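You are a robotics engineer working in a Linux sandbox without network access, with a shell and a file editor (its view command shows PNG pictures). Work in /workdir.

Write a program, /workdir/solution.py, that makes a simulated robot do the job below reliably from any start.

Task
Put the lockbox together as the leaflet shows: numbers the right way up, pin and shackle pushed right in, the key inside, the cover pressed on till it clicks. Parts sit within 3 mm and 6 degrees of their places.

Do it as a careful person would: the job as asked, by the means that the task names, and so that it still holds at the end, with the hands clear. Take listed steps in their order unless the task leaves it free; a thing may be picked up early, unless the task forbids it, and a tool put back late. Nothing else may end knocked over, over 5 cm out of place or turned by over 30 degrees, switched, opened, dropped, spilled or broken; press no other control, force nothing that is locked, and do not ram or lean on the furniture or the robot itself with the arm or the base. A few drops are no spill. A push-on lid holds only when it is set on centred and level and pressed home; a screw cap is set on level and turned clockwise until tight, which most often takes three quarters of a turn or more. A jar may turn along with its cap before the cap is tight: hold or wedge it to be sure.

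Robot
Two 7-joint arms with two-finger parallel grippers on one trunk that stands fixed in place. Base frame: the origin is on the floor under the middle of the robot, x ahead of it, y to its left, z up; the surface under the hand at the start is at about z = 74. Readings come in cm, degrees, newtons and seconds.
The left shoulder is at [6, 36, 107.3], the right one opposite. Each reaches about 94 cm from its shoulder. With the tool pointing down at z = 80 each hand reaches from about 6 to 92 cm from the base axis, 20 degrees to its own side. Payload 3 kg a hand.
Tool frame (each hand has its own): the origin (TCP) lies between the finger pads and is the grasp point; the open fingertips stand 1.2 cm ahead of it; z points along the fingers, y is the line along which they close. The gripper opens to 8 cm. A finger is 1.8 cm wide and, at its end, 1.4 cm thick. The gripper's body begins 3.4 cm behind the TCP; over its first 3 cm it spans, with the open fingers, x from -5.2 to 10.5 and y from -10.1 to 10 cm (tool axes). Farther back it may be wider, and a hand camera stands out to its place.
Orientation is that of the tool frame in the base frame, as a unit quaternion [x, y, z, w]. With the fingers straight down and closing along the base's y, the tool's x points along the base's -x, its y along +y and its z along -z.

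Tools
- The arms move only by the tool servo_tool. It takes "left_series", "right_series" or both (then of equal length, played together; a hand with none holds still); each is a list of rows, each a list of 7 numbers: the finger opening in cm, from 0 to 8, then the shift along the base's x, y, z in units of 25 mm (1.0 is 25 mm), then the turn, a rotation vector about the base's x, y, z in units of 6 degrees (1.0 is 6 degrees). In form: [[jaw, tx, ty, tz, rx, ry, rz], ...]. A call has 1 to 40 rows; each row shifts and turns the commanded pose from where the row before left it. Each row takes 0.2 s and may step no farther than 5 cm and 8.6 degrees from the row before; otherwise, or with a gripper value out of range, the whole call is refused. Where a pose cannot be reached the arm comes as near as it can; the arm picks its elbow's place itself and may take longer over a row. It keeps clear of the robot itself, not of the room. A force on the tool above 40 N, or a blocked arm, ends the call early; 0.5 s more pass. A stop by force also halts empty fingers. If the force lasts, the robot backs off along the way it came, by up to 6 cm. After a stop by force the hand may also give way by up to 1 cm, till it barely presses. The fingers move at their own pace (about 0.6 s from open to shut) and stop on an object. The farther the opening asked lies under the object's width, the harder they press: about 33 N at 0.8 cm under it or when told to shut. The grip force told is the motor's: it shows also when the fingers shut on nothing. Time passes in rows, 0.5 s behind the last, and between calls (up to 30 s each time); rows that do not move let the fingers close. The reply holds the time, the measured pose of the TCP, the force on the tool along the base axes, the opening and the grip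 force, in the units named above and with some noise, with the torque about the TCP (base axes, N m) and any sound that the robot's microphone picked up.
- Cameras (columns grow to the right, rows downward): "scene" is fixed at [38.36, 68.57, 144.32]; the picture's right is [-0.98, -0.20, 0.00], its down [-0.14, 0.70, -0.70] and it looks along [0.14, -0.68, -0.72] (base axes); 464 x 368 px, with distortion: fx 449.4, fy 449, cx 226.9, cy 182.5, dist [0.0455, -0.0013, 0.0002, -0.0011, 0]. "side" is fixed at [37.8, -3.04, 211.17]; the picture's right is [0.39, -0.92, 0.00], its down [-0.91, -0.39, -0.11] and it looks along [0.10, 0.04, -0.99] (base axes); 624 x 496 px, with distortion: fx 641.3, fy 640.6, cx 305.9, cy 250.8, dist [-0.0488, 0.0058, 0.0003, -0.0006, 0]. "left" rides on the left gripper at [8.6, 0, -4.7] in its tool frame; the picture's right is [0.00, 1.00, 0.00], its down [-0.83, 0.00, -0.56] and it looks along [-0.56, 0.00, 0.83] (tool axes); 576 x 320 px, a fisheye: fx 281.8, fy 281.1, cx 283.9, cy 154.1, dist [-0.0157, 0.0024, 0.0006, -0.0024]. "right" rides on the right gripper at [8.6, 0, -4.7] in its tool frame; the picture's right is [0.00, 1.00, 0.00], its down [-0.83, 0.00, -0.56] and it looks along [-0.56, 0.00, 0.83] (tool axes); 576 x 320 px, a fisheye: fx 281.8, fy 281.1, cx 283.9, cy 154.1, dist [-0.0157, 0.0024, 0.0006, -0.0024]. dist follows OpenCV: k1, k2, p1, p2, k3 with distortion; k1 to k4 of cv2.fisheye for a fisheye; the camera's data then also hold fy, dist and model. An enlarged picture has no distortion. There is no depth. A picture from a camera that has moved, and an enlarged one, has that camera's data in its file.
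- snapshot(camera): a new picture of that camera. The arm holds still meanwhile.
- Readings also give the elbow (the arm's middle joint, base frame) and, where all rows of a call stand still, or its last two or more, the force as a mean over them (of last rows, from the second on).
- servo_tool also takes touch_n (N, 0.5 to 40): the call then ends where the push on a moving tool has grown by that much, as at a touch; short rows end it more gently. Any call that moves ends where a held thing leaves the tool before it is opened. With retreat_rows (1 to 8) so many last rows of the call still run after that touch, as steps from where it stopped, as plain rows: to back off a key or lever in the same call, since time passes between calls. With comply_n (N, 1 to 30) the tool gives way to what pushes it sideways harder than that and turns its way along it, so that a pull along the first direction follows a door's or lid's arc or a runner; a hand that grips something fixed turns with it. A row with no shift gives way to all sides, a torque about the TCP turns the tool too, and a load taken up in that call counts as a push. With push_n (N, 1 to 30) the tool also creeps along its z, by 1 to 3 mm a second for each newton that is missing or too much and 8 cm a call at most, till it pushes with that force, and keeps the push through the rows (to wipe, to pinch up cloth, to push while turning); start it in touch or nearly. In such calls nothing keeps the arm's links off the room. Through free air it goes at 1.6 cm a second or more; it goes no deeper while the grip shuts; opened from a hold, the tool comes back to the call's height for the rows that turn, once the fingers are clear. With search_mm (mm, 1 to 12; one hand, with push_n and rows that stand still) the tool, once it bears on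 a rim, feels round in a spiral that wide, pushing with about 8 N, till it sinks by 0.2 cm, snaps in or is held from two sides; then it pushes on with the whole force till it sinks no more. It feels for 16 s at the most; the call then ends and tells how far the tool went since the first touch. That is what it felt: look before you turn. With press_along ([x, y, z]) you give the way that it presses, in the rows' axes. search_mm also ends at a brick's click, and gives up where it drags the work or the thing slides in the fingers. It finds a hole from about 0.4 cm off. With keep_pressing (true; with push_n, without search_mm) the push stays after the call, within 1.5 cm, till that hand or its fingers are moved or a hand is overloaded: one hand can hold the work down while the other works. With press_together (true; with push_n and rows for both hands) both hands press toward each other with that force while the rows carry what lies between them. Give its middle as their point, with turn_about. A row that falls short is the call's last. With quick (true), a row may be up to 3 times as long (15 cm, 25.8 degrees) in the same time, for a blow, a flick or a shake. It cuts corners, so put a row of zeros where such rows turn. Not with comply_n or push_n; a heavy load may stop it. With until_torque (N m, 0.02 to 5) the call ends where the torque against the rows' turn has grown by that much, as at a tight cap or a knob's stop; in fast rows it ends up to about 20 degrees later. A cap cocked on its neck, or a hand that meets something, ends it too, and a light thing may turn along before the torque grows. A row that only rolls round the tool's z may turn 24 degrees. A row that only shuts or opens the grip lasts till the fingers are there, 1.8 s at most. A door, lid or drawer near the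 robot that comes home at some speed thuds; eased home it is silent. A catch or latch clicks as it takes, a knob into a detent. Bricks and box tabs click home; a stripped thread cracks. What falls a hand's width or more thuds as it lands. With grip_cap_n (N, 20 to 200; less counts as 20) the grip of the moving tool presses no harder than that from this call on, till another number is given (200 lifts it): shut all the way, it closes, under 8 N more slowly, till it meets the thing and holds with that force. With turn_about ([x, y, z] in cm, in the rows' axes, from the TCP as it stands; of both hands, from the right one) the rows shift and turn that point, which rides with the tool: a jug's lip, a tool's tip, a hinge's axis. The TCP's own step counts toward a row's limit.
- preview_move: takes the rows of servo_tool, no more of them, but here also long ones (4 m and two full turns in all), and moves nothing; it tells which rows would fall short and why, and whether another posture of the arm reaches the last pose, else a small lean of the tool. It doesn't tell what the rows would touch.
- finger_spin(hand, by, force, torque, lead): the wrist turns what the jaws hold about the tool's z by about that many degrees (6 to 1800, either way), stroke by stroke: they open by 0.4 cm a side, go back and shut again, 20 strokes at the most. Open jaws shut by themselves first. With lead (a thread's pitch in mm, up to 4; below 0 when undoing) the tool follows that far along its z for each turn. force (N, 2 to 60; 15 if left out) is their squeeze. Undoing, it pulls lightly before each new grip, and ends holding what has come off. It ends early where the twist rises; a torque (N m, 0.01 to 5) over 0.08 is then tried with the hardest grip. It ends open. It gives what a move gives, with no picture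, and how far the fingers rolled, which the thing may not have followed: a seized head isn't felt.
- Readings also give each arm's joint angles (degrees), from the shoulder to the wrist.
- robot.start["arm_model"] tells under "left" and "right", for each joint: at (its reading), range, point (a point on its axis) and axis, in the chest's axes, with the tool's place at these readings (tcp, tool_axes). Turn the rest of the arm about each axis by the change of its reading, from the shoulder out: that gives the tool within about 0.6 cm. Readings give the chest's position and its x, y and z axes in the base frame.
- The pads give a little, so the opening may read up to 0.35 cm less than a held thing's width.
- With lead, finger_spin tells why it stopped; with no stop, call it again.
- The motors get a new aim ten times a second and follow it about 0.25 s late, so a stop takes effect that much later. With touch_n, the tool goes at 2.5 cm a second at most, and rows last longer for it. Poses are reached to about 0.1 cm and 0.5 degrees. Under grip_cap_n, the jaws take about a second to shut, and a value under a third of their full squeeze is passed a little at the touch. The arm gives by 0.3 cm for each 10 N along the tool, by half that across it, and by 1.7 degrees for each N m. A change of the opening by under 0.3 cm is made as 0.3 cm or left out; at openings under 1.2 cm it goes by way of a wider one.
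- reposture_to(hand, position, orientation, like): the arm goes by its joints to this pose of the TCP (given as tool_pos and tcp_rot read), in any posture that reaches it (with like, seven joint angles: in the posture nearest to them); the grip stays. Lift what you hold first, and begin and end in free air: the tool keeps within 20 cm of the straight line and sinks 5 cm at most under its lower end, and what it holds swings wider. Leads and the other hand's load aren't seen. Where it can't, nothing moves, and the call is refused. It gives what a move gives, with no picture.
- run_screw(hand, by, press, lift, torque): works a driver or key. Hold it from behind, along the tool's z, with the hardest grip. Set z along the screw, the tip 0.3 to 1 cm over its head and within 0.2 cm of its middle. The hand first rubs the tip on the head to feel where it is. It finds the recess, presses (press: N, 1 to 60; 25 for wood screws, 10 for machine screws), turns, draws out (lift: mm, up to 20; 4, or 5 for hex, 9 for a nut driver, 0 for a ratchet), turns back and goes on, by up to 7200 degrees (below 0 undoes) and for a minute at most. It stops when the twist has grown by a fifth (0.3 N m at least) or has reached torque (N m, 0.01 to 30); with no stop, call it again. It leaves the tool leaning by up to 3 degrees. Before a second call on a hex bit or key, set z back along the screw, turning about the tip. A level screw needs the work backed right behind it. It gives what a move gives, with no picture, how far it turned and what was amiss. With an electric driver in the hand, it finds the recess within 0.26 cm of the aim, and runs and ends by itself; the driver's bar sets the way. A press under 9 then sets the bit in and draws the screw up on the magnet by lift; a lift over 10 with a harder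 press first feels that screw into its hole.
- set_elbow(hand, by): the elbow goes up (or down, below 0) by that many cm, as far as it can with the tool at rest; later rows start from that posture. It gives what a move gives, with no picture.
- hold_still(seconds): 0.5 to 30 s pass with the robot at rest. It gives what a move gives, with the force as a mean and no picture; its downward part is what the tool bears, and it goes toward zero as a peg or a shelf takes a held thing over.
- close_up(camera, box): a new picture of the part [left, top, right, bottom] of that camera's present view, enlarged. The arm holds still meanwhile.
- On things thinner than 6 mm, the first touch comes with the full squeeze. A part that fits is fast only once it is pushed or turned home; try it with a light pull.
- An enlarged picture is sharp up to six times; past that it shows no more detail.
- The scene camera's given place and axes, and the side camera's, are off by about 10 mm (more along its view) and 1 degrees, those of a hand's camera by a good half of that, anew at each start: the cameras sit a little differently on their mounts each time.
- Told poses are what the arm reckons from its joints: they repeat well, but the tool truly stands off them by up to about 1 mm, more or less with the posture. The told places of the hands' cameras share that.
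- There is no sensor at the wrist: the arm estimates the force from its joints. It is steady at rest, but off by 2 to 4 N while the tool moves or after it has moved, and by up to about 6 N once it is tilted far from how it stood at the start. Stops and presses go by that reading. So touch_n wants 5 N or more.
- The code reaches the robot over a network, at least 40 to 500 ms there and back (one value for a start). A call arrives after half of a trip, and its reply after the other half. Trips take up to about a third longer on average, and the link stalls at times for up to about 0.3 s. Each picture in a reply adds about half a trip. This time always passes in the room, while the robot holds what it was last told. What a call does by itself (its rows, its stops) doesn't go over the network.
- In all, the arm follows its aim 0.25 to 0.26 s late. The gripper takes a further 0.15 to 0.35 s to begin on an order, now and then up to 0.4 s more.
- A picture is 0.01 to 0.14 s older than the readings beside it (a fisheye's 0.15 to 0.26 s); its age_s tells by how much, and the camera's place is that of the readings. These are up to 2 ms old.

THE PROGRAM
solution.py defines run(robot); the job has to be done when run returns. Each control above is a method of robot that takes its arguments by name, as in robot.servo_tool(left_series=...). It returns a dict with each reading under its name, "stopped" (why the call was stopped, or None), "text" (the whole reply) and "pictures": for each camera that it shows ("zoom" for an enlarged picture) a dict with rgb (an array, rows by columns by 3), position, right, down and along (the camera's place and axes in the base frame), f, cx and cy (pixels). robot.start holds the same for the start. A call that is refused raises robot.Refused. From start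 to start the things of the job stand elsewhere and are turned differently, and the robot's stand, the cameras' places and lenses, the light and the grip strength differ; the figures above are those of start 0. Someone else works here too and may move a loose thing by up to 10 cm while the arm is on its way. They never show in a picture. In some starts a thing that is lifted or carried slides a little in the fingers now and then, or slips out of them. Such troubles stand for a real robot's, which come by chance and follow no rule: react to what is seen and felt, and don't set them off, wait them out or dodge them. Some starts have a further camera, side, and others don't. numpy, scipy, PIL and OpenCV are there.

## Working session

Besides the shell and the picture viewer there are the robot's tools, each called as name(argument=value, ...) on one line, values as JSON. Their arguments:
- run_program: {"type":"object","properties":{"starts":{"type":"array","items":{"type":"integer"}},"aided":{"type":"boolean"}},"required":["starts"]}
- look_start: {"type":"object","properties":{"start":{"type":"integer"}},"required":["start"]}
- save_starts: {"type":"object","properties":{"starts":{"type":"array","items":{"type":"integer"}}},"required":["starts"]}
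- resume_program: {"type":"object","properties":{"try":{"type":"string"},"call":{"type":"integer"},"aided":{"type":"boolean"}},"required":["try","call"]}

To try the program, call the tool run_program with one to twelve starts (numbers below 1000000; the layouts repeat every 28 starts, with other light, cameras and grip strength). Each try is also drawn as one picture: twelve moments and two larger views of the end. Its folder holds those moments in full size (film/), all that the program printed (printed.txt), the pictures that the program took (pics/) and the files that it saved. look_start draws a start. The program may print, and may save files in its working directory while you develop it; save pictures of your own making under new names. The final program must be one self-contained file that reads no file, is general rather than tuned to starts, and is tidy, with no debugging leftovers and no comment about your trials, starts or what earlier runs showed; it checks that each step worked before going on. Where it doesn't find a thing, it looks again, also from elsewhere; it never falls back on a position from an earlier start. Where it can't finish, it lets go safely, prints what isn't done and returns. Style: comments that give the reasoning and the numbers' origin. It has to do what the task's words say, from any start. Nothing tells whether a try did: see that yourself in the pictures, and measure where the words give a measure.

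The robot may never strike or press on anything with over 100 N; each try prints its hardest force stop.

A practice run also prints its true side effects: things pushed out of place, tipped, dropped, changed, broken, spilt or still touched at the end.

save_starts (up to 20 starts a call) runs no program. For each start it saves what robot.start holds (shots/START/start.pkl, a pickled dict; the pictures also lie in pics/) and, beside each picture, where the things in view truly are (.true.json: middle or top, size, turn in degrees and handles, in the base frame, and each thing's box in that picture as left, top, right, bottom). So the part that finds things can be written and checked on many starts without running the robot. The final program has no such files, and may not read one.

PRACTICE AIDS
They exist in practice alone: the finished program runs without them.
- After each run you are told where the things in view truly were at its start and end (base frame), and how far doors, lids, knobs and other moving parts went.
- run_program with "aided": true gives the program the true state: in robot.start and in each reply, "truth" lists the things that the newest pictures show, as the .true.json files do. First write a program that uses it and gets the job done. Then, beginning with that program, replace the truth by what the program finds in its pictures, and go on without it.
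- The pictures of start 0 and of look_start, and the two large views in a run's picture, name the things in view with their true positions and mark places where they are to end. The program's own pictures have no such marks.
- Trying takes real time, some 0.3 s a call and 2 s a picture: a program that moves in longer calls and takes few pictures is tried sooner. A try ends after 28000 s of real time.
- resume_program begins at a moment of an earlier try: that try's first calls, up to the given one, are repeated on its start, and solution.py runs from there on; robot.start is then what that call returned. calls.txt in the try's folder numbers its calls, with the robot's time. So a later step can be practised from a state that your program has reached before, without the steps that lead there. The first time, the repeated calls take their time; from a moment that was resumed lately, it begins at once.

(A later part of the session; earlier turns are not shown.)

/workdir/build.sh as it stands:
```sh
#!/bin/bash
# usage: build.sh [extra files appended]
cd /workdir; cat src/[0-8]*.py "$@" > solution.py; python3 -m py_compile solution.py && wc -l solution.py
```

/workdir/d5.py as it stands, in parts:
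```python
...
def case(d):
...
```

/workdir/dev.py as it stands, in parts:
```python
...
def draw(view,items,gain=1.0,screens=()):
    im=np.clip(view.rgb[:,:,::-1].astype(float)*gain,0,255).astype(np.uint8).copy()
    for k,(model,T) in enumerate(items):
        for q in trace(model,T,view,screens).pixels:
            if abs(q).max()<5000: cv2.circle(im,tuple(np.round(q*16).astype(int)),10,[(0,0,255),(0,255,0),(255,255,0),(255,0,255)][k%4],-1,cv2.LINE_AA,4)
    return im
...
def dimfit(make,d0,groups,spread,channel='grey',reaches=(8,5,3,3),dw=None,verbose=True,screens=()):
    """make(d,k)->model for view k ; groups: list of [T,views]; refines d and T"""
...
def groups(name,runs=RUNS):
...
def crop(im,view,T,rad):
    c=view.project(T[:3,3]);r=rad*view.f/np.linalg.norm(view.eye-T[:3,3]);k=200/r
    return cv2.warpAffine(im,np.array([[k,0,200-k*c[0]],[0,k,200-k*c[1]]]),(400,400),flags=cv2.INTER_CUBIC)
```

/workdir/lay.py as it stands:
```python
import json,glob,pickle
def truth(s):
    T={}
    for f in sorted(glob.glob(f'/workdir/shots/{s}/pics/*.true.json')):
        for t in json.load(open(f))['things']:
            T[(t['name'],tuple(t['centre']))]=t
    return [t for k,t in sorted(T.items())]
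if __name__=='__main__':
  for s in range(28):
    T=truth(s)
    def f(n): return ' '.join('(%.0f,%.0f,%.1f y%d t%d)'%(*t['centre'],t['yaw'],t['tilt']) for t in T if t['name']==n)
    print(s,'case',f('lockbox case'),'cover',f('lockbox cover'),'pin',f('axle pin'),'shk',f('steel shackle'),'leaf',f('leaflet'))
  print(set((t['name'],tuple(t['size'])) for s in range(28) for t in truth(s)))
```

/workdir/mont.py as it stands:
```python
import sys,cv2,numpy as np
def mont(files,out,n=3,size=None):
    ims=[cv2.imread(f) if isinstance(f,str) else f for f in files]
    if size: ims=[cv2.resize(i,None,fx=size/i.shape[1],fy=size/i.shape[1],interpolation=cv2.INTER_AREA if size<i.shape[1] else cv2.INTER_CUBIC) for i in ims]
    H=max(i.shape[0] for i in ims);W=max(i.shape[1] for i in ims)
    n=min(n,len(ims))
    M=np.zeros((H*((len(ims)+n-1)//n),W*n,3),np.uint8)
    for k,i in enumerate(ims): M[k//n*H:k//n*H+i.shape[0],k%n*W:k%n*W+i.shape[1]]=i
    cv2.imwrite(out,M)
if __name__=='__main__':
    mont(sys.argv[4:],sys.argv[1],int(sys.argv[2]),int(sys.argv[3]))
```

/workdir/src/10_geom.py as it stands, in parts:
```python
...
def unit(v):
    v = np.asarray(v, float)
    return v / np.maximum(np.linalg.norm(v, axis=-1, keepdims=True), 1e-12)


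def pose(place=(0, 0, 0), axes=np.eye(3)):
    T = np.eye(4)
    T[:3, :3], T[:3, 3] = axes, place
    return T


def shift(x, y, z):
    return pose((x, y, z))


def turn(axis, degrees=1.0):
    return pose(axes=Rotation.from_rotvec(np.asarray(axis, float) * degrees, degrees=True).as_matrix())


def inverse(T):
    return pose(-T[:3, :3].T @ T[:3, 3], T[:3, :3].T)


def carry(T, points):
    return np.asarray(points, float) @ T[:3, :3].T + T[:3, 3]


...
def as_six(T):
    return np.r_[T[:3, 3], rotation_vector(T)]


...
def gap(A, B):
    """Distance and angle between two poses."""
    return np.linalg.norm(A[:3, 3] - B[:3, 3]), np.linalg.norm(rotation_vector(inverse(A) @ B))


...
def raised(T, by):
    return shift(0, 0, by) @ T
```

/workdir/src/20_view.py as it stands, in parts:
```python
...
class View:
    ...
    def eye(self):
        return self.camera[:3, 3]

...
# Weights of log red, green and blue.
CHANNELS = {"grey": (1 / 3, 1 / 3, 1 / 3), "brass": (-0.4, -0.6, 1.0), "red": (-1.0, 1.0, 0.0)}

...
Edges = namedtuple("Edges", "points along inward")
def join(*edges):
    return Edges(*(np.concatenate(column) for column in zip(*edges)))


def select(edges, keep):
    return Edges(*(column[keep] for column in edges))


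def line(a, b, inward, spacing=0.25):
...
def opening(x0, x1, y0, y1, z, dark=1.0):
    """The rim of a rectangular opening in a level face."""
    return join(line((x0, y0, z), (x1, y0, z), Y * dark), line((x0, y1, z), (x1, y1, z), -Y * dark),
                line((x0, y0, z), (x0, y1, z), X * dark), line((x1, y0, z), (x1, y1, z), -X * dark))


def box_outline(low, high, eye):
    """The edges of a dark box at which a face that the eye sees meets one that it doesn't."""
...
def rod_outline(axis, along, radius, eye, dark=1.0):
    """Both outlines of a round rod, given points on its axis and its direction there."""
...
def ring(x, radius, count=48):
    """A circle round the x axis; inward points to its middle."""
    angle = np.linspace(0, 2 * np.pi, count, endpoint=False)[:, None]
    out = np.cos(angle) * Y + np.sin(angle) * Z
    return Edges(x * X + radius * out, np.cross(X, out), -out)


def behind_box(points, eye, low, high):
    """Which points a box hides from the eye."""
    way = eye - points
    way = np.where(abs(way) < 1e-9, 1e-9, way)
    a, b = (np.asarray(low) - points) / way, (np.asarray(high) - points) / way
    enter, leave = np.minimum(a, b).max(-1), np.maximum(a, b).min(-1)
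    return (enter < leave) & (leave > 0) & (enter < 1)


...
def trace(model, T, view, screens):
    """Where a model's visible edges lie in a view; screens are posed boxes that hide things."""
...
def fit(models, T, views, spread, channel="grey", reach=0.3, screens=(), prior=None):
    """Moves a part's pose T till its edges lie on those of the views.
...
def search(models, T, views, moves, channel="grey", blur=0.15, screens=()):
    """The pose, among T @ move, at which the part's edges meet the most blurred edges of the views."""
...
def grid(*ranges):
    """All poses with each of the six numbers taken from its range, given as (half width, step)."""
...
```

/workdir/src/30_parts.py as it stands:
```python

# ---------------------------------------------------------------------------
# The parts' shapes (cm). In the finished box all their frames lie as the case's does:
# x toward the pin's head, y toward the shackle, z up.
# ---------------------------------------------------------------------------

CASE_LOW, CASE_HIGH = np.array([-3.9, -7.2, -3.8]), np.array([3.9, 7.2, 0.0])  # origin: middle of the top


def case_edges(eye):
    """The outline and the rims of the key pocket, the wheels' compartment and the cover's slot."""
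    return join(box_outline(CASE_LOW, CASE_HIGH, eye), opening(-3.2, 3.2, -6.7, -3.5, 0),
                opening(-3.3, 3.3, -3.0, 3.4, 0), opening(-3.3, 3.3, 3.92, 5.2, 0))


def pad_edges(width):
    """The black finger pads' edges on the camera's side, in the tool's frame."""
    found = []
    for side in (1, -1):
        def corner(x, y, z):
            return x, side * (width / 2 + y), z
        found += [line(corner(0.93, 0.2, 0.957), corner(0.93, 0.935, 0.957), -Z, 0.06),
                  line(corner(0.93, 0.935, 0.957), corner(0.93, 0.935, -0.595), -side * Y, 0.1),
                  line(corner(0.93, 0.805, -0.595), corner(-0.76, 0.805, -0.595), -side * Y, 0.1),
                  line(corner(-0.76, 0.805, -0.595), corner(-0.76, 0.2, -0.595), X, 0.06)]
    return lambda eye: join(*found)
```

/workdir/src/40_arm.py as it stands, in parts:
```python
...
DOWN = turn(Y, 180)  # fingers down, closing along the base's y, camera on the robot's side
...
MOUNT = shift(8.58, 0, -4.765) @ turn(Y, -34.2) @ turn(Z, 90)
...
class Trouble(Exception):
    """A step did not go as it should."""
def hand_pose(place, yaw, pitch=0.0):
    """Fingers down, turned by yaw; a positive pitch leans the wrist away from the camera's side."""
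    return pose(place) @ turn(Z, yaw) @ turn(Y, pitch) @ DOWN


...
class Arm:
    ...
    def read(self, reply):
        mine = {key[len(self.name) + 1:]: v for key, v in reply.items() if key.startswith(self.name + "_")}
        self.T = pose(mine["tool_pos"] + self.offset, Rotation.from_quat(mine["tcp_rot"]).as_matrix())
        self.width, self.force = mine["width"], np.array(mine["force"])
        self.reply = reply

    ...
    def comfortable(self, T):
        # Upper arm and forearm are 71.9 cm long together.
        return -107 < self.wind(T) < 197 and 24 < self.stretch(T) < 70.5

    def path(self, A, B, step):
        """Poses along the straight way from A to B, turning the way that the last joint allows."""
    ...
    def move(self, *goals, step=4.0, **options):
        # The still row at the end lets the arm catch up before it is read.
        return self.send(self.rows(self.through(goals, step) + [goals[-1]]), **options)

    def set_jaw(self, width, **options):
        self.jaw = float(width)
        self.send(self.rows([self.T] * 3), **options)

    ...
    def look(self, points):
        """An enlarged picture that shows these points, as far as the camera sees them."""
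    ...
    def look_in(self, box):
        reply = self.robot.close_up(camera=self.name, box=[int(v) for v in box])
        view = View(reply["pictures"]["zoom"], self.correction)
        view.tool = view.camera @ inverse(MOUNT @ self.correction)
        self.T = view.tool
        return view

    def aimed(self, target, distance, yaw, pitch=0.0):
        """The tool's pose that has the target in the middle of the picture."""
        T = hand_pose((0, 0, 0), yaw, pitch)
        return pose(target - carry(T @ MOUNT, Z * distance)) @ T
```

```bash
cd /workdir && cat > d6.py <<'EOF'
from dev import *
import dev
def ln(a,b,i,n=14):
    a,b=np.array(a,float),np.array(b,float);sh=np.linspace(.12,.88,n)[:,None];return Edges(a+sh*(b-a),unit(b-a)+0*sh,np.array(i,float)+0*sh)
CHANNELS['warm']=(1.3,0,-.3)
def cover(d):
    k0,k1,e0,e1,y0,y1,t0,t1=d;th=.35
    def m(eye):
        E=[box_outline((-3.89,-7.2,0),(3.89,7.2,th),eye)]
        for c in(-1.8,0,1.8):
            x0,x1=c-.76,c+.76;w0,w1=-1.34,1.73
            E+=[line((x0,w0,th*(eye[0]<x0)),(x0,w1,th*(eye[0]<x0)),-X),line((x1,w0,th*(eye[0]>x1)),(x1,w1,th*(eye[0]>x1)),X),line((x0,w1,th*(eye[1]>w1)),(x1,w1,th*(eye[1]>w1)),Y)]
        E+=[ln((k0,y0,th),(k0,y1,th),-X,8),ln((e0,y0,th),(e0,y1,th),-X,8),ln((e0,y0,th),(e1,y0,th),-Y,10),ln((e0,y1,th),(e1,y1,th),Y,10),ln((t0,y0,th),(t0,y0+.45,th),-X,4),ln((t1,y0,th),(t1,y0+.45,th),X,4)]
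        return join(*E)
    return m
d=[-2.1,-1.85,-.96,-.04,-5.78,-4.6,.44,.68];S=[];ims=[]
for g in groups('lockbox cover'):
    s=search(cover(d),g[0],g[1],grid((.6,.3),(.6,.3),(.6,.3),(24,3),(24,3),(6,3)),'warm',blur=.3)
    s=search(cover(d),s.T,g[1],grid((.3,.15),(.45,.15),(.3,.15),(3,1.5),(3,1.5),(2,1)),'warm',blur=.12)
    f=fit(cover(d),s.T,g[1],(1,1,1,9,9,9),'warm',reach=.25)
    fs=[fit(cover(d),f.T,[v],(1,1,1,9,9,9),'warm',reach=.15) for v in g[1]]
    print(g[3],round(f.score,2),as_six(inverse(g[0])@f.T),g[2]['tilt'],np.round([k.score for k in fs],2),np.round([gap(k.T,f.T) for k in fs],2).ravel())
    S+=[[k.T,[v]] for k,v in zip(fs,g[1])]
d=dimfit(lambda d,v:cover(d),d,S,(1,1,1,1,1,1),'warm',reaches=(4,3,3,3))
mont([crop(draw(S[i][1][0],[(cover(d),S[i][0])]),S[i][1][0],S[i][0],8.5) for i in(9,10,15,16,30,31,39,40)],'v/a.png',4)
EOF
python3 d6.py
```

```text
009_start0 0.91 [-0.    -0.08  -0.03  13.781 -1.007  0.251] 14 [0.98 0.92 0.97] [0.11 0.3  0.24 0.69 0.08 0.36]
009_start1 0.95 [ 0.046 -0.089 -0.001 -0.614  0.604  0.116] 1 [0.99 0.99 0.91] [0.06 0.34 0.07 0.34 0.07 0.52]
010_start2 0.97 [-0.032 -0.076 -0.14   4.709  0.153 -0.256] 5 [0.95 0.96 0.95] [0.06 0.05 0.09 0.24 0.04 0.28]
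010_start3 0.8 [  0.01    0.057  -0.149   7.825 -17.3     1.126] 20 [0.84 0.84 0.75] [0.04 0.53 0.03 0.21 0.02 0.74]
010_start4 0.89 [-0.008 -0.116 -0.018  0.254  1.324 -0.189] 0 [0.97 0.94 0.9 ] [0.1  1.06 0.21 0.92 0.08 1.07]
010_start5 0.87 [-0.083 -0.06  -0.022 -0.499  0.618 -0.087] 0 [0.82 0.88 0.93] [0.07 0.64 0.18 0.8  0.13 0.51]
010_start6 0.97 [ 0.046 -0.041 -0.173 -8.074 -1.878  0.245] 8 [0.99 0.96 0.98] [0.06 0.23 0.04 0.66 0.03 0.3 ]
010_start7 0.87 [ 0.018 -0.147 -0.078 10.63  14.84  -1.346] 18 [0.84 0.89 0.93] [0.14 0.4  0.14 0.37 0.05 0.24]
010_start8 0.85 [ 0.066 -0.091 -0.197  1.309  1.179  0.006] 1 [0.84 0.93 0.92] [0.03 0.19 0.15 0.05 0.12 0.57]
010_start9 0.97 [ 0.06  -0.047 -0.047  5.296  2.542  0.041] 6 [0.99 1.   0.95] [0.01 0.09 0.04 0.2  0.04 0.25]
010_start10 0.9 [ 0.101  0.088 -0.075 -0.307  0.22   0.119] 0 [0.9  0.92 0.91] [0.05 0.22 0.08 0.47 0.05 0.33]
010_start11 0.94 [ 0.017  0.006  0.002  7.946 13.833 -1.679] 16 [0.96 0.91 0.92] [0.07 0.36 0.1  0.4  0.05 0.42]
010_start12 0.97 [ -0.039  -0.009  -0.041   4.197 -15.853   0.302] 16 [0.98 0.97 0.95] [0.02 0.19 0.02 0.71 0.09 0.08]
010_start13 0.8 [ 0.007 -0.087 -0.136 -0.305 -0.008  0.038] 0 [0.89 0.95 0.93] [0.11 0.35 0.03 0.22 0.05 0.26]
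4 d [-2.132 -1.85  -0.957 -0.04  -5.813 -4.638  0.441  0.741] med 0.14
3 d [-2.136 -1.85  -0.956 -0.04  -5.819 -4.645  0.443  0.747] med 0.13
3 d [-2.137 -1.85  -0.956 -0.04  -5.821 -4.647  0.444  0.748] med 0.14
3 d [-2.138 -1.85  -0.955 -0.04  -5.823 -4.648  0.444  0.749] med 0.14
```

```bash
cd /workdir && python3 - <<'EOF'
s=open('src/20_view.py').read()
s=s.replace('''CHANNELS = {"grey": (1 / 3, 1 / 3, 1 / 3), "brass": (-0.4, -0.6, 1.0), "red": (-1.0, 1.0, 0.0)}''','''CHANNELS = {"grey": (1 / 3, 1 / 3, 1 / 3), "slate": (1.3, 0.0, -0.3), "brass": (-0.4, -0.6, 1.0),
            "steel": (1.0, 0.0, -1.0), "red": (-1.0, 1.0, 0.0)}''')
s=s.replace('''def behind_box(''','''def placed(T, edges):
    return Edges(carry(T, edges.points), edges.along @ T[:3, :3].T, edges.inward @ T[:3, :3].T)


def facing(edges, eye):
    """How squarely the eye looks at the outer side of each edge, from -1 to 1."""
    return -(unit(eye - edges.points) * edges.inward).sum(1)


def behind_box(''')
open('src/20_view.py','w').write(s)
s=open('src/30_parts.py').read()
pads=s[s.index('def pad_edges'):]
open('src/30_parts.py','w').write('''

# ---------------------------------------------------------------------------
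# The parts' shapes (cm), measured in enlarged pictures. In the finished box all their frames
# lie as the case's does: x toward the pin's head, y toward the shackle, z up.
# ---------------------------------------------------------------------------

# edges: eye -> Edges, in the part's frame. low, high: the box round it. home: its place in the case.
Part = namedtuple("Part", "name edges channel low high home")

AXLE = np.array([0.0, 0.2, -0.89])  # on the line of the pin; the case's origin is the middle of its top
CRADLES = (-1.8, 0.0, 1.8)
LEG = 2.21  # the shackle's legs and their holes lie this far from the middle


def case_edges(eye):
    """The outline (without the feet), and the rims of key pocket, wheel compartment and slot."""
    return join(box_outline((-3.9, -7.2, -3.63), (3.9, 7.2, 0), eye), opening(-3.2, 3.2, -6.7, -3.51, 0),
                opening(-3.29, 3.29, -3.0, 3.4, 0), opening(-3.29, 3.29, 3.93, 5.2, 0))


def wheel_edges(eye):
    """The white band's borders, and the black faces' outlines."""
    near = np.sign(eye[0])
    found = []
    for side in (1, -1):
        border = ring(side * 0.49, 1.595, 60)
        found.append(select(border._replace(inward=border.inward * 0 + side * X), facing(border, eye) > 0.25))
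    front, back = ring(near * 0.595, 1.545, 60), ring(-near * 0.595, 1.545, 60)
    if abs(unit(eye)[0]) > 0.1:
        found.append(select(front, facing(front, eye) < -0.15))
    return join(*found, select(back, facing(back, eye) > 0.25))


def pin_edges(eye):
    found = [rod_outline(np.linspace(-4.0, 2.3, 25)[:, None] * X, X, 0.225, eye),
             rod_outline(np.linspace(3.2, 4.35, 8)[:, None] * X, X, 0.62, eye),
             Edges(np.tile(-4.48 * X, (3, 1)), np.tile(unit(np.cross(X, eye)), (3, 1)), np.tile(X, (3, 1)))]
    for x, side in ((3.07, -1), (4.54, 1)):
        rim = ring(x, 0.62, 32)
        outline = facing(rim, eye) * np.sign(side * (x - eye[0])) > 0.2
        found.append(select(rim._replace(inward=rim.inward * 0 - side * X), outline))
    return join(*found)


def shackle_edges(eye):
    """The legs and the knobs at their ends. The bow mirrors the table and hardly shows."""
    found = []
    for x in (LEG, -LEG):
        found.append(rod_outline(x * X + np.linspace(-3.2, 1.35, 20)[:, None] * Y, Y, 0.39, eye))
        knob = np.array([x, -4.25, 0])
        sight = unit(eye - knob)
        ahead = unit(sight * sight[1] - Y)
        angle = np.radians(np.linspace(-80, 80, 9))[:, None]
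        out = np.cos(angle) * ahead + np.sin(angle) * np.cross(ahead, sight)
        found.append(Edges(knob + 0.39 * out, np.cross(sight, out), -out))
    return join(*found)


def key_edges(eye):
    """The outline of the red head: a square with round corners, 0.86 cm high under its bevels."""
    found = []
    for quarter in range(4):
        side = join(line((1.26, -0.65, 0), (1.26, 0.65, 0), -X, 0.15),
                    placed(shift(0.65, 0.65, 0) @ turn(Y, -90), select(ring(0, 0.61, 16), slice(13, 16))))
        found.append(placed(shift(-1.56, 0, 0) @ turn(Z, 90 * quarter), side))
    head = join(*found)
    return head._replace(points=head.points - 0.43 * np.sign(facing(head, eye))[:, None] * Z)


def cover_edges(eye):
    """The plate, its three windows and the straight strokes of the word KEYS."""
    top = 0.35
    found = [box_outline((-3.89, -7.2, 0), (3.89, 7.2, top), eye)]
    for x in CRADLES:
        # Of a window's wall that the eye sees, it is the lower edge that stands out.
        for side in (1, -1):
            wall = x + side * 0.76
            z = top * (side * (eye[0] - wall) > 0)
            found.append(line((wall, -1.34, z), (wall, 1.73, z), side * X))
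        z = top * (eye[1] > 1.73)
        found.append(line((x - 0.76, 1.73, z), (x + 0.76, 1.73, z), Y))
    for a, b, inward in (((-2.14, -5.82), (-2.14, -4.65), -X), ((-0.96, -5.82), (-0.96, -4.65), -X),
                         ((-0.96, -5.82), (-0.04, -5.82), -Y), ((-0.96, -4.65), (-0.04, -4.65), Y),
                         ((0.44, -5.82), (0.44, -5.35), -X), ((0.75, -5.82), (0.75, -5.35), X)):
        found.append(line((*a, top), (*b, top), inward, 0.11))
    return join(*found)


CASE = Part("case", case_edges, "slate", (-3.9, -7.2, -3.8), (3.9, 7.2, 0), np.eye(4))
WHEEL = Part("wheel", wheel_edges, "grey", (-0.6, -1.55, -1.55), (0.6, 1.55, 1.55), pose(AXLE))
PIN = Part("pin", pin_edges, "brass", (-4.55, -0.65, -0.65), (4.55, 0.65, 0.65), pose(AXLE + 0.85 * X))
SHACKLE = Part("shackle", shackle_edges, "steel", (-2.65, -4.65, -0.4), (2.65, 4.5, 0.4), shift(0, 8.36, -1.82))
KEY = Part("key", key_edges, "red", (-2.8, -1.3, -0.5), (2.8, 1.3, 0.5), shift(0, -5.1, -1.25))
COVER = Part("cover", cover_edges, "slate", (-3.9, -7.2, -1.5), (3.9, 7.2, 1.55), np.eye(4))


def corners(T, low, high, margin=0.0):
    ends = np.array([np.subtract(low, margin), np.add(high, margin)])
    return carry(T, [ends[index, range(3)] for index in np.ndindex(2, 2, 2)])


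'''+pads)
s=open('src/40_arm.py').read()
s=s.replace('''    def set_jaw(self''','''    def go(self, *goals, step=4.0):
        """Moves through free air and ends exactly at the last goal."""
        stopped = self.move(*goals, step=step)
        for _ in range(2):
            distance, angle = gap(self.T, goals[-1])
            if stopped or (distance < 0.05 and angle < 0.3):
                break
            stopped = self.move(goals[-1], step=min(step, 1.0))
        if stopped or gap(self.T, goals[-1])[0] > 0.5:
            raise Trouble(f"the {self.name} hand didn't get where it was sent ({stopped or 'out of reach'})")

    def set_jaw(self''')
s=s.replace('''    def aimed(self''','''    def calibrate(self):
        """Finds the camera's true place in the hand from the finger pads, seen at two openings."""
        views, models, pads = [], [], None
        for width in (8.0, 2.5):
            self.set_jaw(width)
            for side in (1, -1):
                view = self.look(corners(self.T @ shift(0, side * (width / 2 + 0.6), 0), -np.ones(3), np.ones(3), 0.7))
                view.camera = MOUNT
                views.append(view)
                models.append(pad_edges(self.width))
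        rough = search(models, np.eye(4), views, grid((1.8, 0.15), (1.5, 0.15), (1.8, 0.15), 0, 0, 0), blur=0.12).T
        pads = fit(models, rough, views, (1, 1, 1, 0.6, 0.6, 0.6), reach=0.15)
        pads = fit(models, pads.T, views, (1, 1, 1, 0.6, 0.6, 0.6), reach=0.05, prior=rough)
        self.correction = inverse(pads.T @ MOUNT) @ MOUNT
        return pads.score

    def aimed(self''')
s=s.replace("view.tool = view.camera @ inverse(MOUNT @ self.correction)","view.tool = view.told @ inverse(MOUNT)")
open('src/40_arm.py','w').write(s)
EOF
cat > exp.py <<'EOF'

import pickle
LOG=[]
def note(name,view,items=()):
    LOG.append((name,view))
    im=view.rgb[:,:,::-1].copy()
    for k,(m,T) in enumerate(items):
        for q in trace(m,T,view,()).pixels:
            if abs(q).max()<5000: cv2.circle(im,tuple(np.round(q*16).astype(int)),10,[(0,0,255),(0,255,0),(255,255,0)][k%3],-1,cv2.LINE_AA,4)
    cv2.imwrite('n%02d_%s.jpg'%(len(LOG),name),im)
def rep(tag,a):
    r=a.reply;t=r['text']
    snd=[l for l in t.split('\n') if 'sound' in l.lower() or 'click' in l.lower()]
    print(tag,'F',a.force,'w',a.width,'grip',r[a.name+'_finger_force'],'stop',r['stopped'],snd)
def see(a,part,T,spread,margin=1.2,coarse=True,name=None):
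    v=a.look(corners(T,part.low,part.high,margin))
    if coarse: T=search(part.edges,T,[v],grid((.5,.1),(.5,.1),0,0,0,(3,1.5)),part.channel,blur=.1).T
    f=fit(part.edges,T,[v],spread,part.channel,reach=.25);f=fit(part.edges,f.T,[v],spread,part.channel,reach=.08,prior=T)
    note(name or part.name,v,[(part.edges,f.T)]);return f
FLAT=(1,1,.05,.1,.1,5)
def run(robot):
    np.set_printoptions(suppress=True,precision=2,linewidth=200)
    L,R=Arm(robot,'left'),Arm(robot,'right')
    th={}
    for t in robot.start['truth']: th.setdefault(t['name'],[]).append(pose(t['centre'])@turn(Z,t['yaw']))
    def rest(a): a.go(hand_pose((32,46*a.side,104),0))
    for a in(L,R): rest(a);print('cal',a.calibrate())
    C=raised(th['lockbox case'][0],1.9)
    # case
    a=R;a.set_jaw(1.5)
    G=shift(0,-3.25,.05)@turn(Z,180)@DOWN
    if not a.comfortable(C@G): G=G@turn(Z,180)
    a.go(raised(C@G,10));f=see(a,CASE,C,FLAT);C=f.T;print('case',f.score,as_six(C))
    a.go(raised(C@G,2));a.go(C@G,step=1);rep('down',a);a.set_jaw(0);rep('grip',a)
    a.go(raised(C@G,6),step=1.5);robot.hold_still(seconds=1);a.read(robot.hold_still(seconds=1));rep('lift',a)
    f=see(a,CASE,a.T@inverse(G),(1,1,1,5,5,5),coarse=False);print('in hand',f.score,as_six(G@inverse(a.T)@f.T))
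    S=pose((SITE[0],SITE[1],77.8))@turn(Z,-135)
    a.go(raised(S@G,6),step=2.5)
    f=see(a,CASE,a.T@inverse(G),(1,1,1,5,5,5),coarse=False);print('in hand',f.score,as_six(G@inverse(a.T)@f.T))
    a.go(raised(S@G,.5),step=1.5);a.move(S@G,step=.3,touch_n=6);rep('set',a);a.set_jaw(1.5);a.go(raised(S@G,10))
    f=see(a,CASE,S,FLAT);C=f.T;print('case',f.score,as_six(inverse(S)@C))
    # wheels
    for k,W in enumerate(th['number wheel']):
        W[2,3]=75.55
        a.set_jaw(4.6);H=C@shift(CRADLES[k],0,0)@WHEEL.home
        opts=[shift(0,0,.65)@turn(Z,y)@DOWN for y in(180,0)]
        G=[g for g in opts if a.comfortable(W@g) and a.comfortable(H@g)][0]
        a.go(raised(W@G,8));f=see(a,WHEEL,W,FLAT);W=f.T;print('wheel',f.score)
        a.go(raised(W@G,2.5));a.go(W@G,step=1.2);a.set_jaw(2.2);rep('grip',a);a.go(raised(W@G,8),step=2.5)
        a.go(raised(H@G,5))
        f=see(a,WHEEL,a.T@inverse(G),(.3,.1,.3,.01,5,2),coarse=False);print('in hand',f.score,as_six(G@inverse(a.T)@f.T));G2=inverse(f.T)@a.T
        f=see(a,CASE,C,FLAT,coarse=False);print('case',f.score,as_six(inverse(C)@f.T));C=f.T;H=C@shift(CRADLES[k],0,0)@WHEEL.home
        a.go(raised(H@G2,1.8),step=1.5);rep('above',a);a.move(raised(H@G2,.05),step=.3,touch_n=6);rep('in',a);print(as_six(inverse(H)@a.T@inverse(G2)))
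        a.set_jaw(3.3);rep('open',a);a.move(raised(a.T,2),step=.5);rep('out',a);a.go(raised(H@G,8))
        f=see(a,WHEEL,H,(.3,.3,.3,.01,5,5),coarse=False,margin=3);print('seated',f.score,as_six(inverse(H)@f.T))
    f=see(a,CASE,C,FLAT,coarse=False);print('case',f.score,as_six(inverse(C)@f.T));C=f.T
    pickle.dump(dict(C=C,L=L.correction,R=R.correction,th=th,off=(L.offset,R.offset)),open('state.pkl','wb'))
SITE=(35,5)
EOF
./build.sh exp.py; python3 - <<'EOF'
import sys;sys.path.insert(0,'/workdir')
from lay import truth
for s in (0,4,9,13):
    print(s,[(t['name'].split()[-1],t['centre'][:2],t['yaw']) for t in truth(s)])
EOF
```

```text
648 solution.py
0 [('pin', [59.7, -18.5], -91.0), ('block', [54.1, 27.2], -91.0), ('key', [45.2, 4.3], 174.0), ('leaflet', [85.3, 12.0], -89.0), ('case', [60.7, 0.2], 89.0), ('cover', [53.1, 33.0], -178.0), ('wheel', [44.5, -7.4], -142.0), ('wheel', [49.8, -18.0], -166.0), ('wheel', [57.9, 15.0], -71.0), ('block', [75.6, -19.4], -68.0), ('shackle', [76.9, -18.9], -68.0), ('holder', [62.6, -14.4], -91.0)]
4 [('pin', [52.9, -16.3], -82.0), ('block', [67.7, 26.8], -96.0), ('key', [45.3, 14.4], -152.0), ('leaflet', [89.1, 2.1], -87.0), ('case', [40.5, -6.0], 37.0), ('cover', [63.2, 24.6], 8.0), ('wheel', [43.6, -21.0], -7.0), ('wheel', [53.6, -27.7], 116.0), ('wheel', [64.5, 6.1], -132.0), ('block', [69.3, -8.3], -91.0), ('shackle', [70.7, -8.3], -91.0), ('holder', [55.2, -11.8], -82.0)]
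9 [('pin', [56.4, -29.6], -13.0), ('block', [56.1, 29.8], -101.0), ('key', [54.7, 17.2], -65.0), ('case', [49.8, 3.1], -104.0), ('cover', [54.6, 23.6], -34.0), ('wheel', [65.1, 9.8], -151.0), ('wheel', [67.7, -0.5], 130.0), ('wheel', [68.9, 4.3], 138.0), ('block', [72.9, -13.0], -87.0), ('shackle', [74.2, -13.0], -87.0), ('holder', [61.0, -15.0], -90.0)]
13 [('pin', [53.6, -36.8], -8.0), ('block', [53.0, 20.0], -108.0), ('key', [49.9, 0.3], -60.0), ('leaflet', [94.2, 0.5], -92.0), ('case', [68.3, -3.0], -90.0), ('cover', [53.0, 20.0], -108.0), ('wheel', [56.2, -7.4], 60.0), ('wheel', [57.0, -2.3], 152.0), ('wheel', [58.7, -12.7], 133.0), ('block', [76.0, -21.8], -75.0), ('shackle', [77.2, -21.5], -75.0), ('holder', [56.0, -25.0], -90.0)]
```

```bash
cd /workdir && sed -i 's/^SITE=.*/SITE=(37,3)/' exp.py && ./build.sh exp.py
```

```text
648 solution.py
```

run_program(starts=[13], aided=true)

```text
start 13: the program crashed; ended at 36 s after 30 calls; force stops 0; side effects: none; picture: runs/011_start13/film.png
truly, at the start (base frame, cm): lockbox case middle [68.3, -3.0, 75.9], turned -90.0 degrees; number wheel middle [58.7, -12.7, 75.5], turned 133.0 degrees; number wheel middle [57.0, -2.3, 75.5], turned 152.0 degrees; number wheel middle [56.2, -7.4, 75.5], turned 60.0 degrees; axle pin middle [53.6, -36.8, 74.5], turned -8.0 degrees; steel shackle middle [77.2, -21.5, 76.2], turned -75.0 degrees; door key middle [49.9, 0.3, 74.5], turned -60.0 degrees; lockbox cover middle [53.0, 20.0, 76.5], turned -108.0 degrees; cover rest block middle [53.0, 20.0, 75.2], turned -108.0 degrees; wheel holder middle [56.0, -25.0, 74.8], turned -90.0 degrees; shackle block middle [76.0, -21.8, 74.9], turned -75.0 degrees; leaflet middle [94.2, 0.5, 87.3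], turned -92.0 degrees
truly, at the end (base frame, cm): lockbox case middle [68.4, -3.1, 75.9], turned -89.0 degrees; number wheel middle [58.7, -12.7, 75.5], turned 133.0 degrees; number wheel middle [57.0, -2.3, 75.5], turned 152.0 degrees; number wheel middle [56.2, -7.4, 75.5], turned 60.0 degrees; axle pin middle [53.6, -36.8, 74.5], turned -8.0 degrees; steel shackle middle [77.2, -21.5, 76.2], turned -75.0 degrees; door key middle [49.9, 0.3, 74.5], turned -60.0 degrees; lockbox cover middle [53.0, 20.0, 76.5], turned -108.0 degrees; shackle block middle [76.0, -21.8, 74.9], turned -75.0 degrees; wheel holder middle [56.0, -25.0, 74.8], turned -90.0 degrees; cover rest block middle [53.0, 20.0, 75.2], turned -108.0 degrees; leaflet middle [94.2, 0.5, 87.3], turned -92.0 degrees
cal 1.0
cal 0.8915094339622641
case 1.0 [ 68.28  -3.23  77.69   0.01   0.07 -89.59]
down F [ 1.9 -0.2 -1.6] w 1.51 grip 0.2 stop None []
grip F [-0.2 -0.1 -0.5] w 0.5 grip 28.2 stop None []
Traceback (most recent call last):
  File "solution.py", line 625, in run
    a.go(raised(C@G,6),step=1.5);robot.hold_still(seconds=1);a.read(robot.hold_still(seconds=1));rep('lift',a)
    ~~~~^^^^^^^^^^^^^^^^^^^^^^^^
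  File "solution.py", line 544, in go
    raise Trouble(f"the {self.name} hand didn't get where it was sent ({stopped or 'out of reach'})")
<run_path>.Trouble: the right hand didn't get where it was sent (stopped in row 4 (right hand): the held thing left the tool; the commanded pose is now the measured one)
```

```bash
cd /workdir && ls runs/011_start13 runs/011_start13/film; tail -n 8 runs/011_start13/calls.txt | cut -c1-400
```

```text
runs/011_start13:
calls.txt
film
film.png
n01_case.jpg
pics
printed.txt
solution.py

runs/011_start13/film:
00_0s.png
01_5s.png
02_5s.png
03_11s.png
04_17s.png
05_17s.png
06_23s.png
07_23s.png
08_28s.png
09_34s.png
10_34s.png
11_36s.png
23 27.2 s servo_tool
24 28.3 s servo_tool
25 29.3 s servo_tool
26 30.6 s servo_tool
27 31.7 s servo_tool
28 32.8 s servo_tool
29 34.2 s servo_tool
30 35.6 s servo_tool
```

View /workdir/runs/011_start13/film.png

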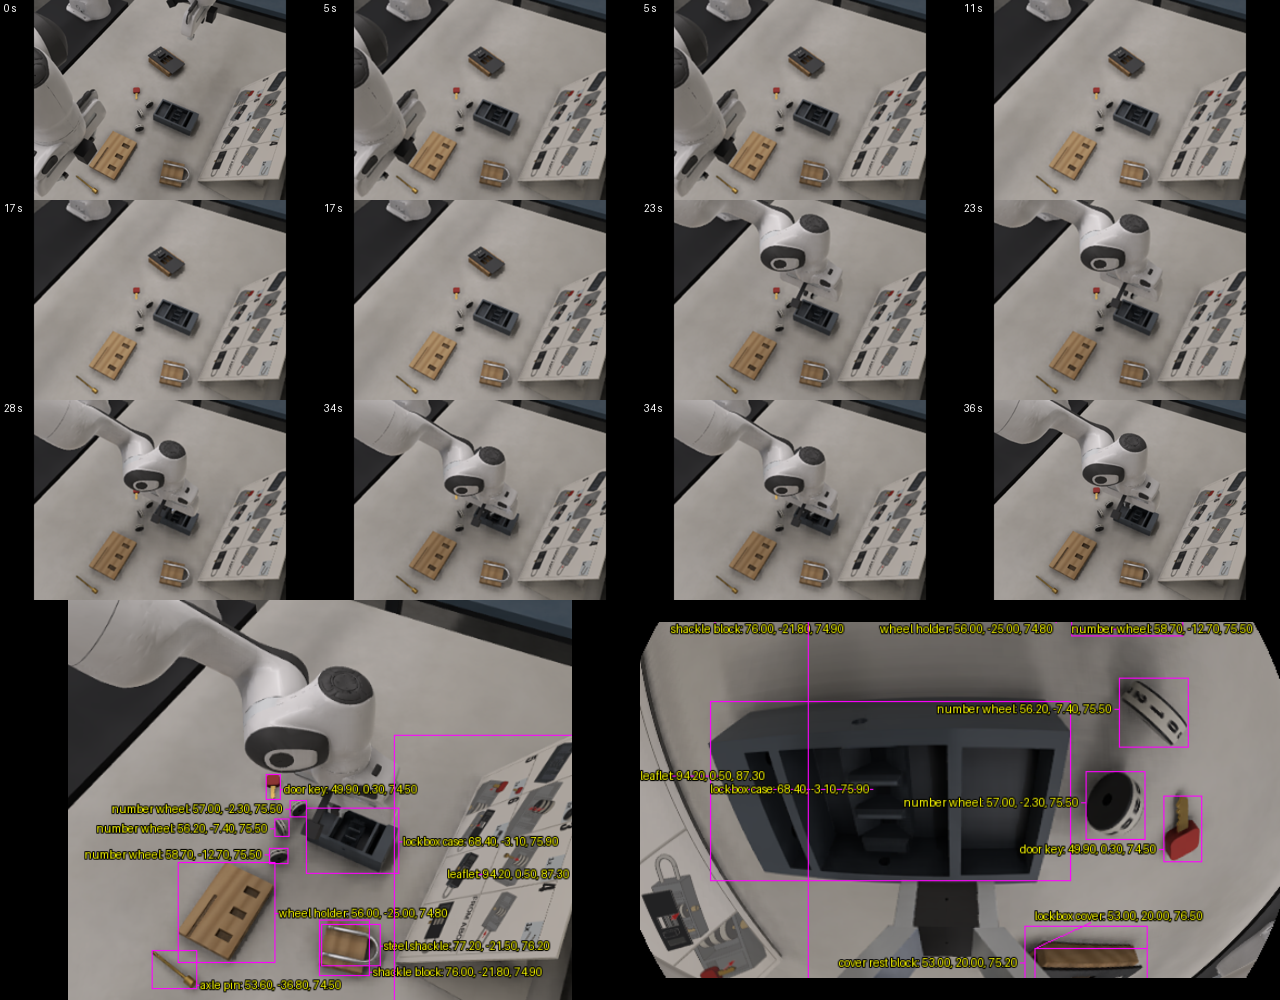

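```bash
cd /workdir && cp exp.py exp_a.py && python3 - <<'EOF'
s=open('/workdir/exp.py').read()
open('/workdir/xlib.py','w').write(s[:s.index('def run(')])
EOF
cat > exp.py <<'EOF'
def run(robot):
    np.set_printoptions(suppress=True,precision=2,linewidth=200)
    print(robot.start['text'][:1500])
    for k in range(8):
        r=robot.servo_tool(right_series=[[0,0,0,.08,0,0,0]]+[[0,0,0,0,0,0,0]]*4)
        print(r['right_tool_pos'],r['right_force'],r['right_wrist_torque'],r['right_width'],r['right_finger_force'],r['stopped'])
        if k in(3,7): robot.snapshot(camera='right')
    print(r['text'])
EOF
./build.sh xlib.py exp.py
```

```text
618 solution.py
```

resume_program(try="011_start13", call=29, aided=true)

```text
start 13: the program ran to its end; ended at 48 s after 10 calls; force stops 0; side effects: lockbox case is still touched; picture: runs/012_start13/film.png
truly, at the start (base frame, cm): lockbox case middle [68.3, -3.0, 75.9], turned -90.0 degrees; number wheel middle [58.7, -12.7, 75.5], turned 133.0 degrees; number wheel middle [57.0, -2.3, 75.5], turned 152.0 degrees; number wheel middle [56.2, -7.4, 75.5], turned 60.0 degrees; axle pin middle [53.6, -36.8, 74.5], turned -8.0 degrees; steel shackle middle [77.2, -21.5, 76.2], turned -75.0 degrees; door key middle [49.9, 0.3, 74.5], turned -60.0 degrees; lockbox cover middle [53.0, 20.0, 76.5], turned -108.0 degrees; cover rest block middle [53.0, 20.0, 75.2], turned -108.0 degrees; wheel holder middle [56.0, -25.0, 74.8], turned -90.0 degrees; shackle block middle [76.0, -21.8, 74.9], turned -75.0 degrees; leaflet middle [94.2, 0.5, 87.3], turned -92.0 degrees
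truly, at the end (base frame, cm): lockbox case middle [68.3, -3.1, 76.4], turned -89.0 degrees; number wheel middle [58.7, -12.7, 75.5], turned 133.0 degrees; number wheel middle [57.0, -2.3, 75.5], turned 152.0 degrees; number wheel middle [56.2, -7.4, 75.5], turned 60.0 degrees; axle pin middle [53.6, -36.8, 74.5], turned -8.0 degrees; steel shackle middle [77.2, -21.5, 76.2], turned -75.0 degrees; door key middle [49.9, 0.3, 74.5], turned -60.0 degrees; lockbox cover middle [53.0, 20.0, 76.5], turned -108.0 degrees; shackle block middle [76.0, -21.8, 74.9], turned -75.0 degrees; wheel holder middle [56.0, -25.0, 74.8], turned -90.0 degrees; cover rest block middle [53.0, 20.0, 75.2], turned -108.0 degrees; leaflet middle [94.2, 0.5, 87.3], turned -92.0 degrees
clock: 34.2
left_tool_pos: [32.06, 45.98, 104.04]
left_tcp_rot: [0.0, 1.0, 0.0, 0.0]
left_force: [0.8, 1.1, 0.9]
left_mean force: [0.79, 1.13, 0.83]
left_wrist_torque: [0.06, 0.0, -0.1]
left_width: 2.45
left_finger_force: 0.1
left_joint angles: [-7.9, -51.4, -12.9, 165.6, -11.1, 65.5, -11.4]
left_elbow: [-13.79, 35.09, 133.31]
right_tool_pos: [65.23, -3.2, 77.88]
right_tcp_rot: [0.711, -0.703, -0.002, -0.001]
right_force: [-0.2, -0.1, -0.5]
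right_mean force: [1.26, 0.1, -1.61]
right_wrist_torque: [-0.24, 0.19, -0.24]
right_width: 0.5
right_finger_force: 28.2
right_joint angles: [21.6, 46.3, 8.2, 95.2, -9.0, 39.2, -56.3]
right_elbow: [32.12, -24.41, 123.19]
right joints allow a turn about the tool's z of: [210.0, -170.0]
chest position: [0.01, 0.01, 107.29]
chest axes: [[1.0, 0.0, 0.0], [0.0, 1.0, 0.0], [0.0, 0.0, 1.0]]
[65.23, -3.22, 77.9] [2.3, -0.4, -5.9] [-0.11, 0.21, -0.05] 0.5 28.1 None
[65.21, -3.23, 78.09] [2.1, -0.6, -8.5] [0.03, 0.32, -0.09] 0.5 27.4 None
[65.25, -3.19, 78.61] [2.0, -0.8, -0.2] [-0.1, 0.14, -0.22] 0.47 28.4 None
[65.25, -3.19, 78.61] [2.6, -0.3, -5.0] [0.09, 0.12, -0.19] 0.47 28.0 None
[65.27, -3.2, 78.73] [2.4, -0.4, -7.8] [-0.04, 0.2, -0.12] 0.47 28.7 None
[65.24, -3.23, 78.91] [2.9, -0.2, -8.5] [-0.01, 0.3, -0.16] 0.47 27.8 None
[65.21, -3.23, 79.11] [2.2, 0.2, -9.0] [-0.04, 0.28, -0.16] 0.47 27.9 None
[65.24, -3.25, 79.31] [2.4, 0.2, -8.8] [0.01, 0.28, -0.08] 0.5 27.7 None
clock: 48.0
left_tool_pos: [32.08, 45.98, 104.04]
left_tcp_rot: [0.0, 1.0, 0.0, 0.0]
left_force: [0.2, 0.5, 0.6]
left_mean force: [0.24, 0.53, 0.59]
left_wrist_torque: [0.11, -0.06, -0.08]
left_width: 2.45
left_finger_force: 0.0
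left_joint angles: [-7.9, -51.4, -12.9, 165.6, -11.1, 65.5, -11.4]
left_elbow: [-13.79, 35.09, 133.31]
right_tool_pos: [65.24, -3.25, 79.31]
right_tcp_rot: [0.71, -0.704, -0.003, 0.001]
right_force: [2.4, 0.2, -8.8]
right_mean force: [2.33, 0.21, -8.75]
right_wrist_torque: [0.01, 0.28, -0.08]
right_width: 0.5
right_finger_force: 27.7
right_joint angles: [21.3, 44.7, 8.5, 95.7, -8.7, 40.5, -56.5]
right_elbow: [31.7, -24.71, 124.01]
right joints allow a turn about the tool's z of: [210.0, -170.0]
chest position: [0.02, 0.01, 107.29]
chest axes: [[1.0, 0.0, -0.0001], [0.0, 1.0, 0.0], [0.0001, 0.0, 1.0]]
```

```bash
cd /workdir && python3 - <<'EOF'
s=open('/workdir/exp_a.py').read()
s=s[s.index('def run('):]
a=s.index("    a=R;a.set_jaw(1.5)");b=s.index("    # wheels")
s=s[:a]+'''    a=R;a.set_jaw(8)
    S=pose((SITE[0],SITE[1],77.8))@turn(Z,-135)
    G=[g for g in(shift(0,.3,-1.2)@turn(Z,y)@DOWN for y in(90,-90)) if a.comfortable(C@g) and a.comfortable(S@g)][0]
    a.go(raised(C@G,10));f=see(a,CASE,C,FLAT);C=f.T;print('case',f.score,as_six(C))
    a.go(raised(C@G,3.2));f=see(a,CASE,C,FLAT,coarse=False);C=f.T;print('case',f.score,as_six(C))
    a.go(raised(C@G,3));rep('over',a);a.move(C@G,step=.3,touch_n=6);rep('down',a);print(as_six(inverse(C@G)@a.T));a.set_jaw(6.5);rep('grip',a)
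    a.move(raised(C@G,6),step=1.);a.read(robot.hold_still(seconds=1));rep('lift',a)
    f=see(a,CASE,a.T@inverse(G),(1,1,1,5,5,5),coarse=False);print('in hand',f.score,as_six(G@inverse(a.T)@f.T))
    a.go(raised(S@G,6),step=2.)
    f=see(a,CASE,a.T@inverse(G),(1,1,1,5,5,5),coarse=False);print('in hand',f.score,as_six(G@inverse(a.T)@f.T))
    a.go(raised(S@G,.5),step=1.5);rep('hang',a);a.move(raised(S@G,-.3),step=.2,touch_n=6);rep('set',a);print(as_six(inverse(S@G)@a.T));a.set_jaw(8);a.move(raised(a.T,3),step=.5);a.go(raised(S@G,10))
    f=see(a,CASE,S,FLAT);C=f.T;print('case',f.score,as_six(inverse(S)@C))
'''+s[b:]
open('/workdir/exp.py','w').write(s)
EOF
./build.sh xlib.py exp.py
```

```text
648 solution.py
```

run_program(starts=[13], aided=true)

```text
start 13: the program ran to its end; ended at 164 s after 126 calls; force stops 0; side effects: none; picture: runs/013_start13/film.png
truly, at the start (base frame, cm): lockbox case middle [68.3, -3.0, 75.9], turned -90.0 degrees; number wheel middle [58.7, -12.7, 75.5], turned 133.0 degrees; number wheel middle [57.0, -2.3, 75.5], turned 152.0 degrees; number wheel middle [56.2, -7.4, 75.5], turned 60.0 degrees; axle pin middle [53.6, -36.8, 74.5], turned -8.0 degrees; steel shackle middle [77.2, -21.5, 76.2], turned -75.0 degrees; door key middle [49.9, 0.3, 74.5], turned -60.0 degrees; lockbox cover middle [53.0, 20.0, 76.5], turned -108.0 degrees; cover rest block middle [53.0, 20.0, 75.2], turned -108.0 degrees; wheel holder middle [56.0, -25.0, 74.8], turned -90.0 degrees; shackle block middle [76.0, -21.8, 74.9], turned -75.0 degrees; leaflet middle [94.2, 0.5, 87.3], turned -92.0 degrees
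truly, at the end (base frame, cm): lockbox case middle [37.3, 3.1, 75.9], turned -135.0 degrees; number wheel middle [38.6, 4.2, 76.8], turned -135.0 degrees; number wheel middle [37.4, 2.9, 76.9], turned -135.0 degrees; number wheel middle [36.1, 1.6, 76.8], turned -135.0 degrees; axle pin middle [53.6, -36.8, 74.5], turned -8.0 degrees; steel shackle middle [77.2, -21.5, 76.2], turned -75.0 degrees; door key middle [49.9, 0.3, 74.5], turned -60.0 degrees; lockbox cover middle [53.0, 20.0, 76.5], turned -108.0 degrees; cover rest block middle [53.0, 20.0, 75.2], turned -108.0 degrees; wheel holder middle [56.0, -25.0, 74.8], turned -90.0 degrees
]
over F [ 1.1  0.1 -0.6] w 7.99 grip 0.1 stop None []
down F [ 1.5 -0.2 -0.6] w 7.99 grip 0.1 stop None []
[ 0.02  0.06 -0.02 -0.21  0.19  0.01]
grip F [ 1.4 -0.4 -0.1] w 7.81 grip 27.6 stop None []
lift F [ 1.   0.  -8.5] w 7.81 grip 28.2 stop None []
in hand 0.9174603174603174 [ 0.01 -0.01 -0.03  0.39 -0.06  0.04]
in hand 0.9396825396825397 [ 0.01 -0.01 -0.03  0.4  -0.04  0.07]
hang F [ 2.5  0.4 -8.6] w 7.81 grip 28.0 stop None []
set F [ 0.9 -1.  -5.5] w 7.81 grip 28.0 stop stopped in row 6 (right hand): the force on the tool changed by as much as was asked; the commanded pose now lies on the row's line, as far along as the tool got []
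[-0.02  0.02  0.03 -0.02  0.26  0.03]
case 0.9253393665158371 [-0.15  0.01 -0.06  0.05 -0.    0.12]
wheel 0.9789473684210527
grip F [1.4 0.8 0.9] w 2.95 grip 27.3 stop None []
in hand 0.6756756756756757 [-0.    0.01  0.03  0.14  0.    0.14]
case 0.9976689976689976 [ 0.17  0.15 -0.   -0.1   0.05 -0.01]
above F [ 1.4  0.4 -1.5] w 2.95 grip 27.6 stop None []
in F [ 0.7  0.9 -0.3] w 2.95 grip 27.7 stop None []
[ 0.01  0.    0.09 -0.08  0.19  0.06]
open F [ 0.8  0.5 -0.1] w 3.28 grip 0.0 stop None []
out F [ 1.9  1.5 -0.9] w 3.28 grip 0.1 stop None []
seated 0.5918367346938775 [ 0.07 -0.01  0.04  0.    1.48 -0.09]
wheel 0.9789473684210527
grip F [ 0.8 -0.3  1.1] w 2.99 grip 22.5 stop None []
in hand 0.6081081081081081 [0.07 0.   0.   0.1  0.37 0.09]
case 0.8733031674208145 [-0.01 -0.01 -0.01 -0.05  0.06  0.03]
above F [ 2.   0.8 -1.3] w 2.99 grip 22.4 stop None []
in F [ 1.1  1.2 -0.3] w 2.99 grip 22.5 stop stopped in row 8 (right hand): the force on the tool changed by as much as was asked; the commanded pose now lies on the row's line, as far along as the tool got []
[-0.05 -0.    0.09 -0.1   0.13 -0.02]
open F [ 1.3  1.3 -0.3] w 3.28 grip 0.0 stop None []
out F [ 0.5  0.8 -1.9] w 3.28 grip 0.1 stop None []
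seated 0.6122448979591837 [ 0.04 -0.01  0.09  0.    1.53  0.19]
wheel 0.9895833333333334
grip F [ 0.9  0.6 -0.8] w 2.99 grip 22.2 stop None []
in hand 0.7567567567567568 [ 0.1  -0.01 -0.06  0.06 -0.32  0.05]
case 0.5347222222222222 [-0.04  0.01 -0.01  0.04 -0.04  0.01]
above F [ 1.7  0.5 -1. ] w 2.99 grip 22.5 stop None []
in F [1.4 0.4 0. ] w 2.99 grip 22.2 stop None []
[ 0.06  0.    0.1   0.15 -0.03 -0.06]
open F [ 1.2  0.6 -0.7] w 3.28 grip 0.0 stop None []
out F [ 1.5  0.1 -2.1] w 3.28 grip 0.1 stop None []
seated 0.6 [-0.16 -0.01  0.01 -0.   -2.46 -0.05]
case 0.9932126696832579 [-0.22 -0.01  0.01  0.04 -0.06 -0.03]
```

```bash
cd /workdir && ls runs/013_start13/pics | tail -30 | tr '\n' ' '; head -5 runs/013_start13/printed.txt; python3 mont.py v/a.png 4 400 runs/013_start13/n0[2-9]*.jpg runs/013_start13/n1[5-8]*.jpg
```

```text
044_zoom.json 044_zoom.png 052_zoom.json 052_zoom.png 058_zoom.json 058_zoom.png 074_zoom.json 074_zoom.png 075_zoom.json 075_zoom.png 085_zoom.json 085_zoom.png 091_zoom.json 091_zoom.png 103_zoom.json 103_zoom.png 104_zoom.json 104_zoom.png 116_zoom.json 116_zoom.png 122_zoom.json 122_zoom.png 138_zoom.json 138_zoom.png 139_zoom.json 139_zoom.png 150_zoom.json 150_zoom.png 151_zoom.json 151_zoom.png cal 1.0
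cal 0.8160377358490566
case 1.0 [ 68.13  -3.11  77.71   0.01   0.   -89.53]
case 0.9705882352941176 [ 68.12  -3.08  77.75   0.08  -0.04 -89.53]
over F [ 1.1  0.1 -0.6] w 7.99 grip 0.1 stop None []
```

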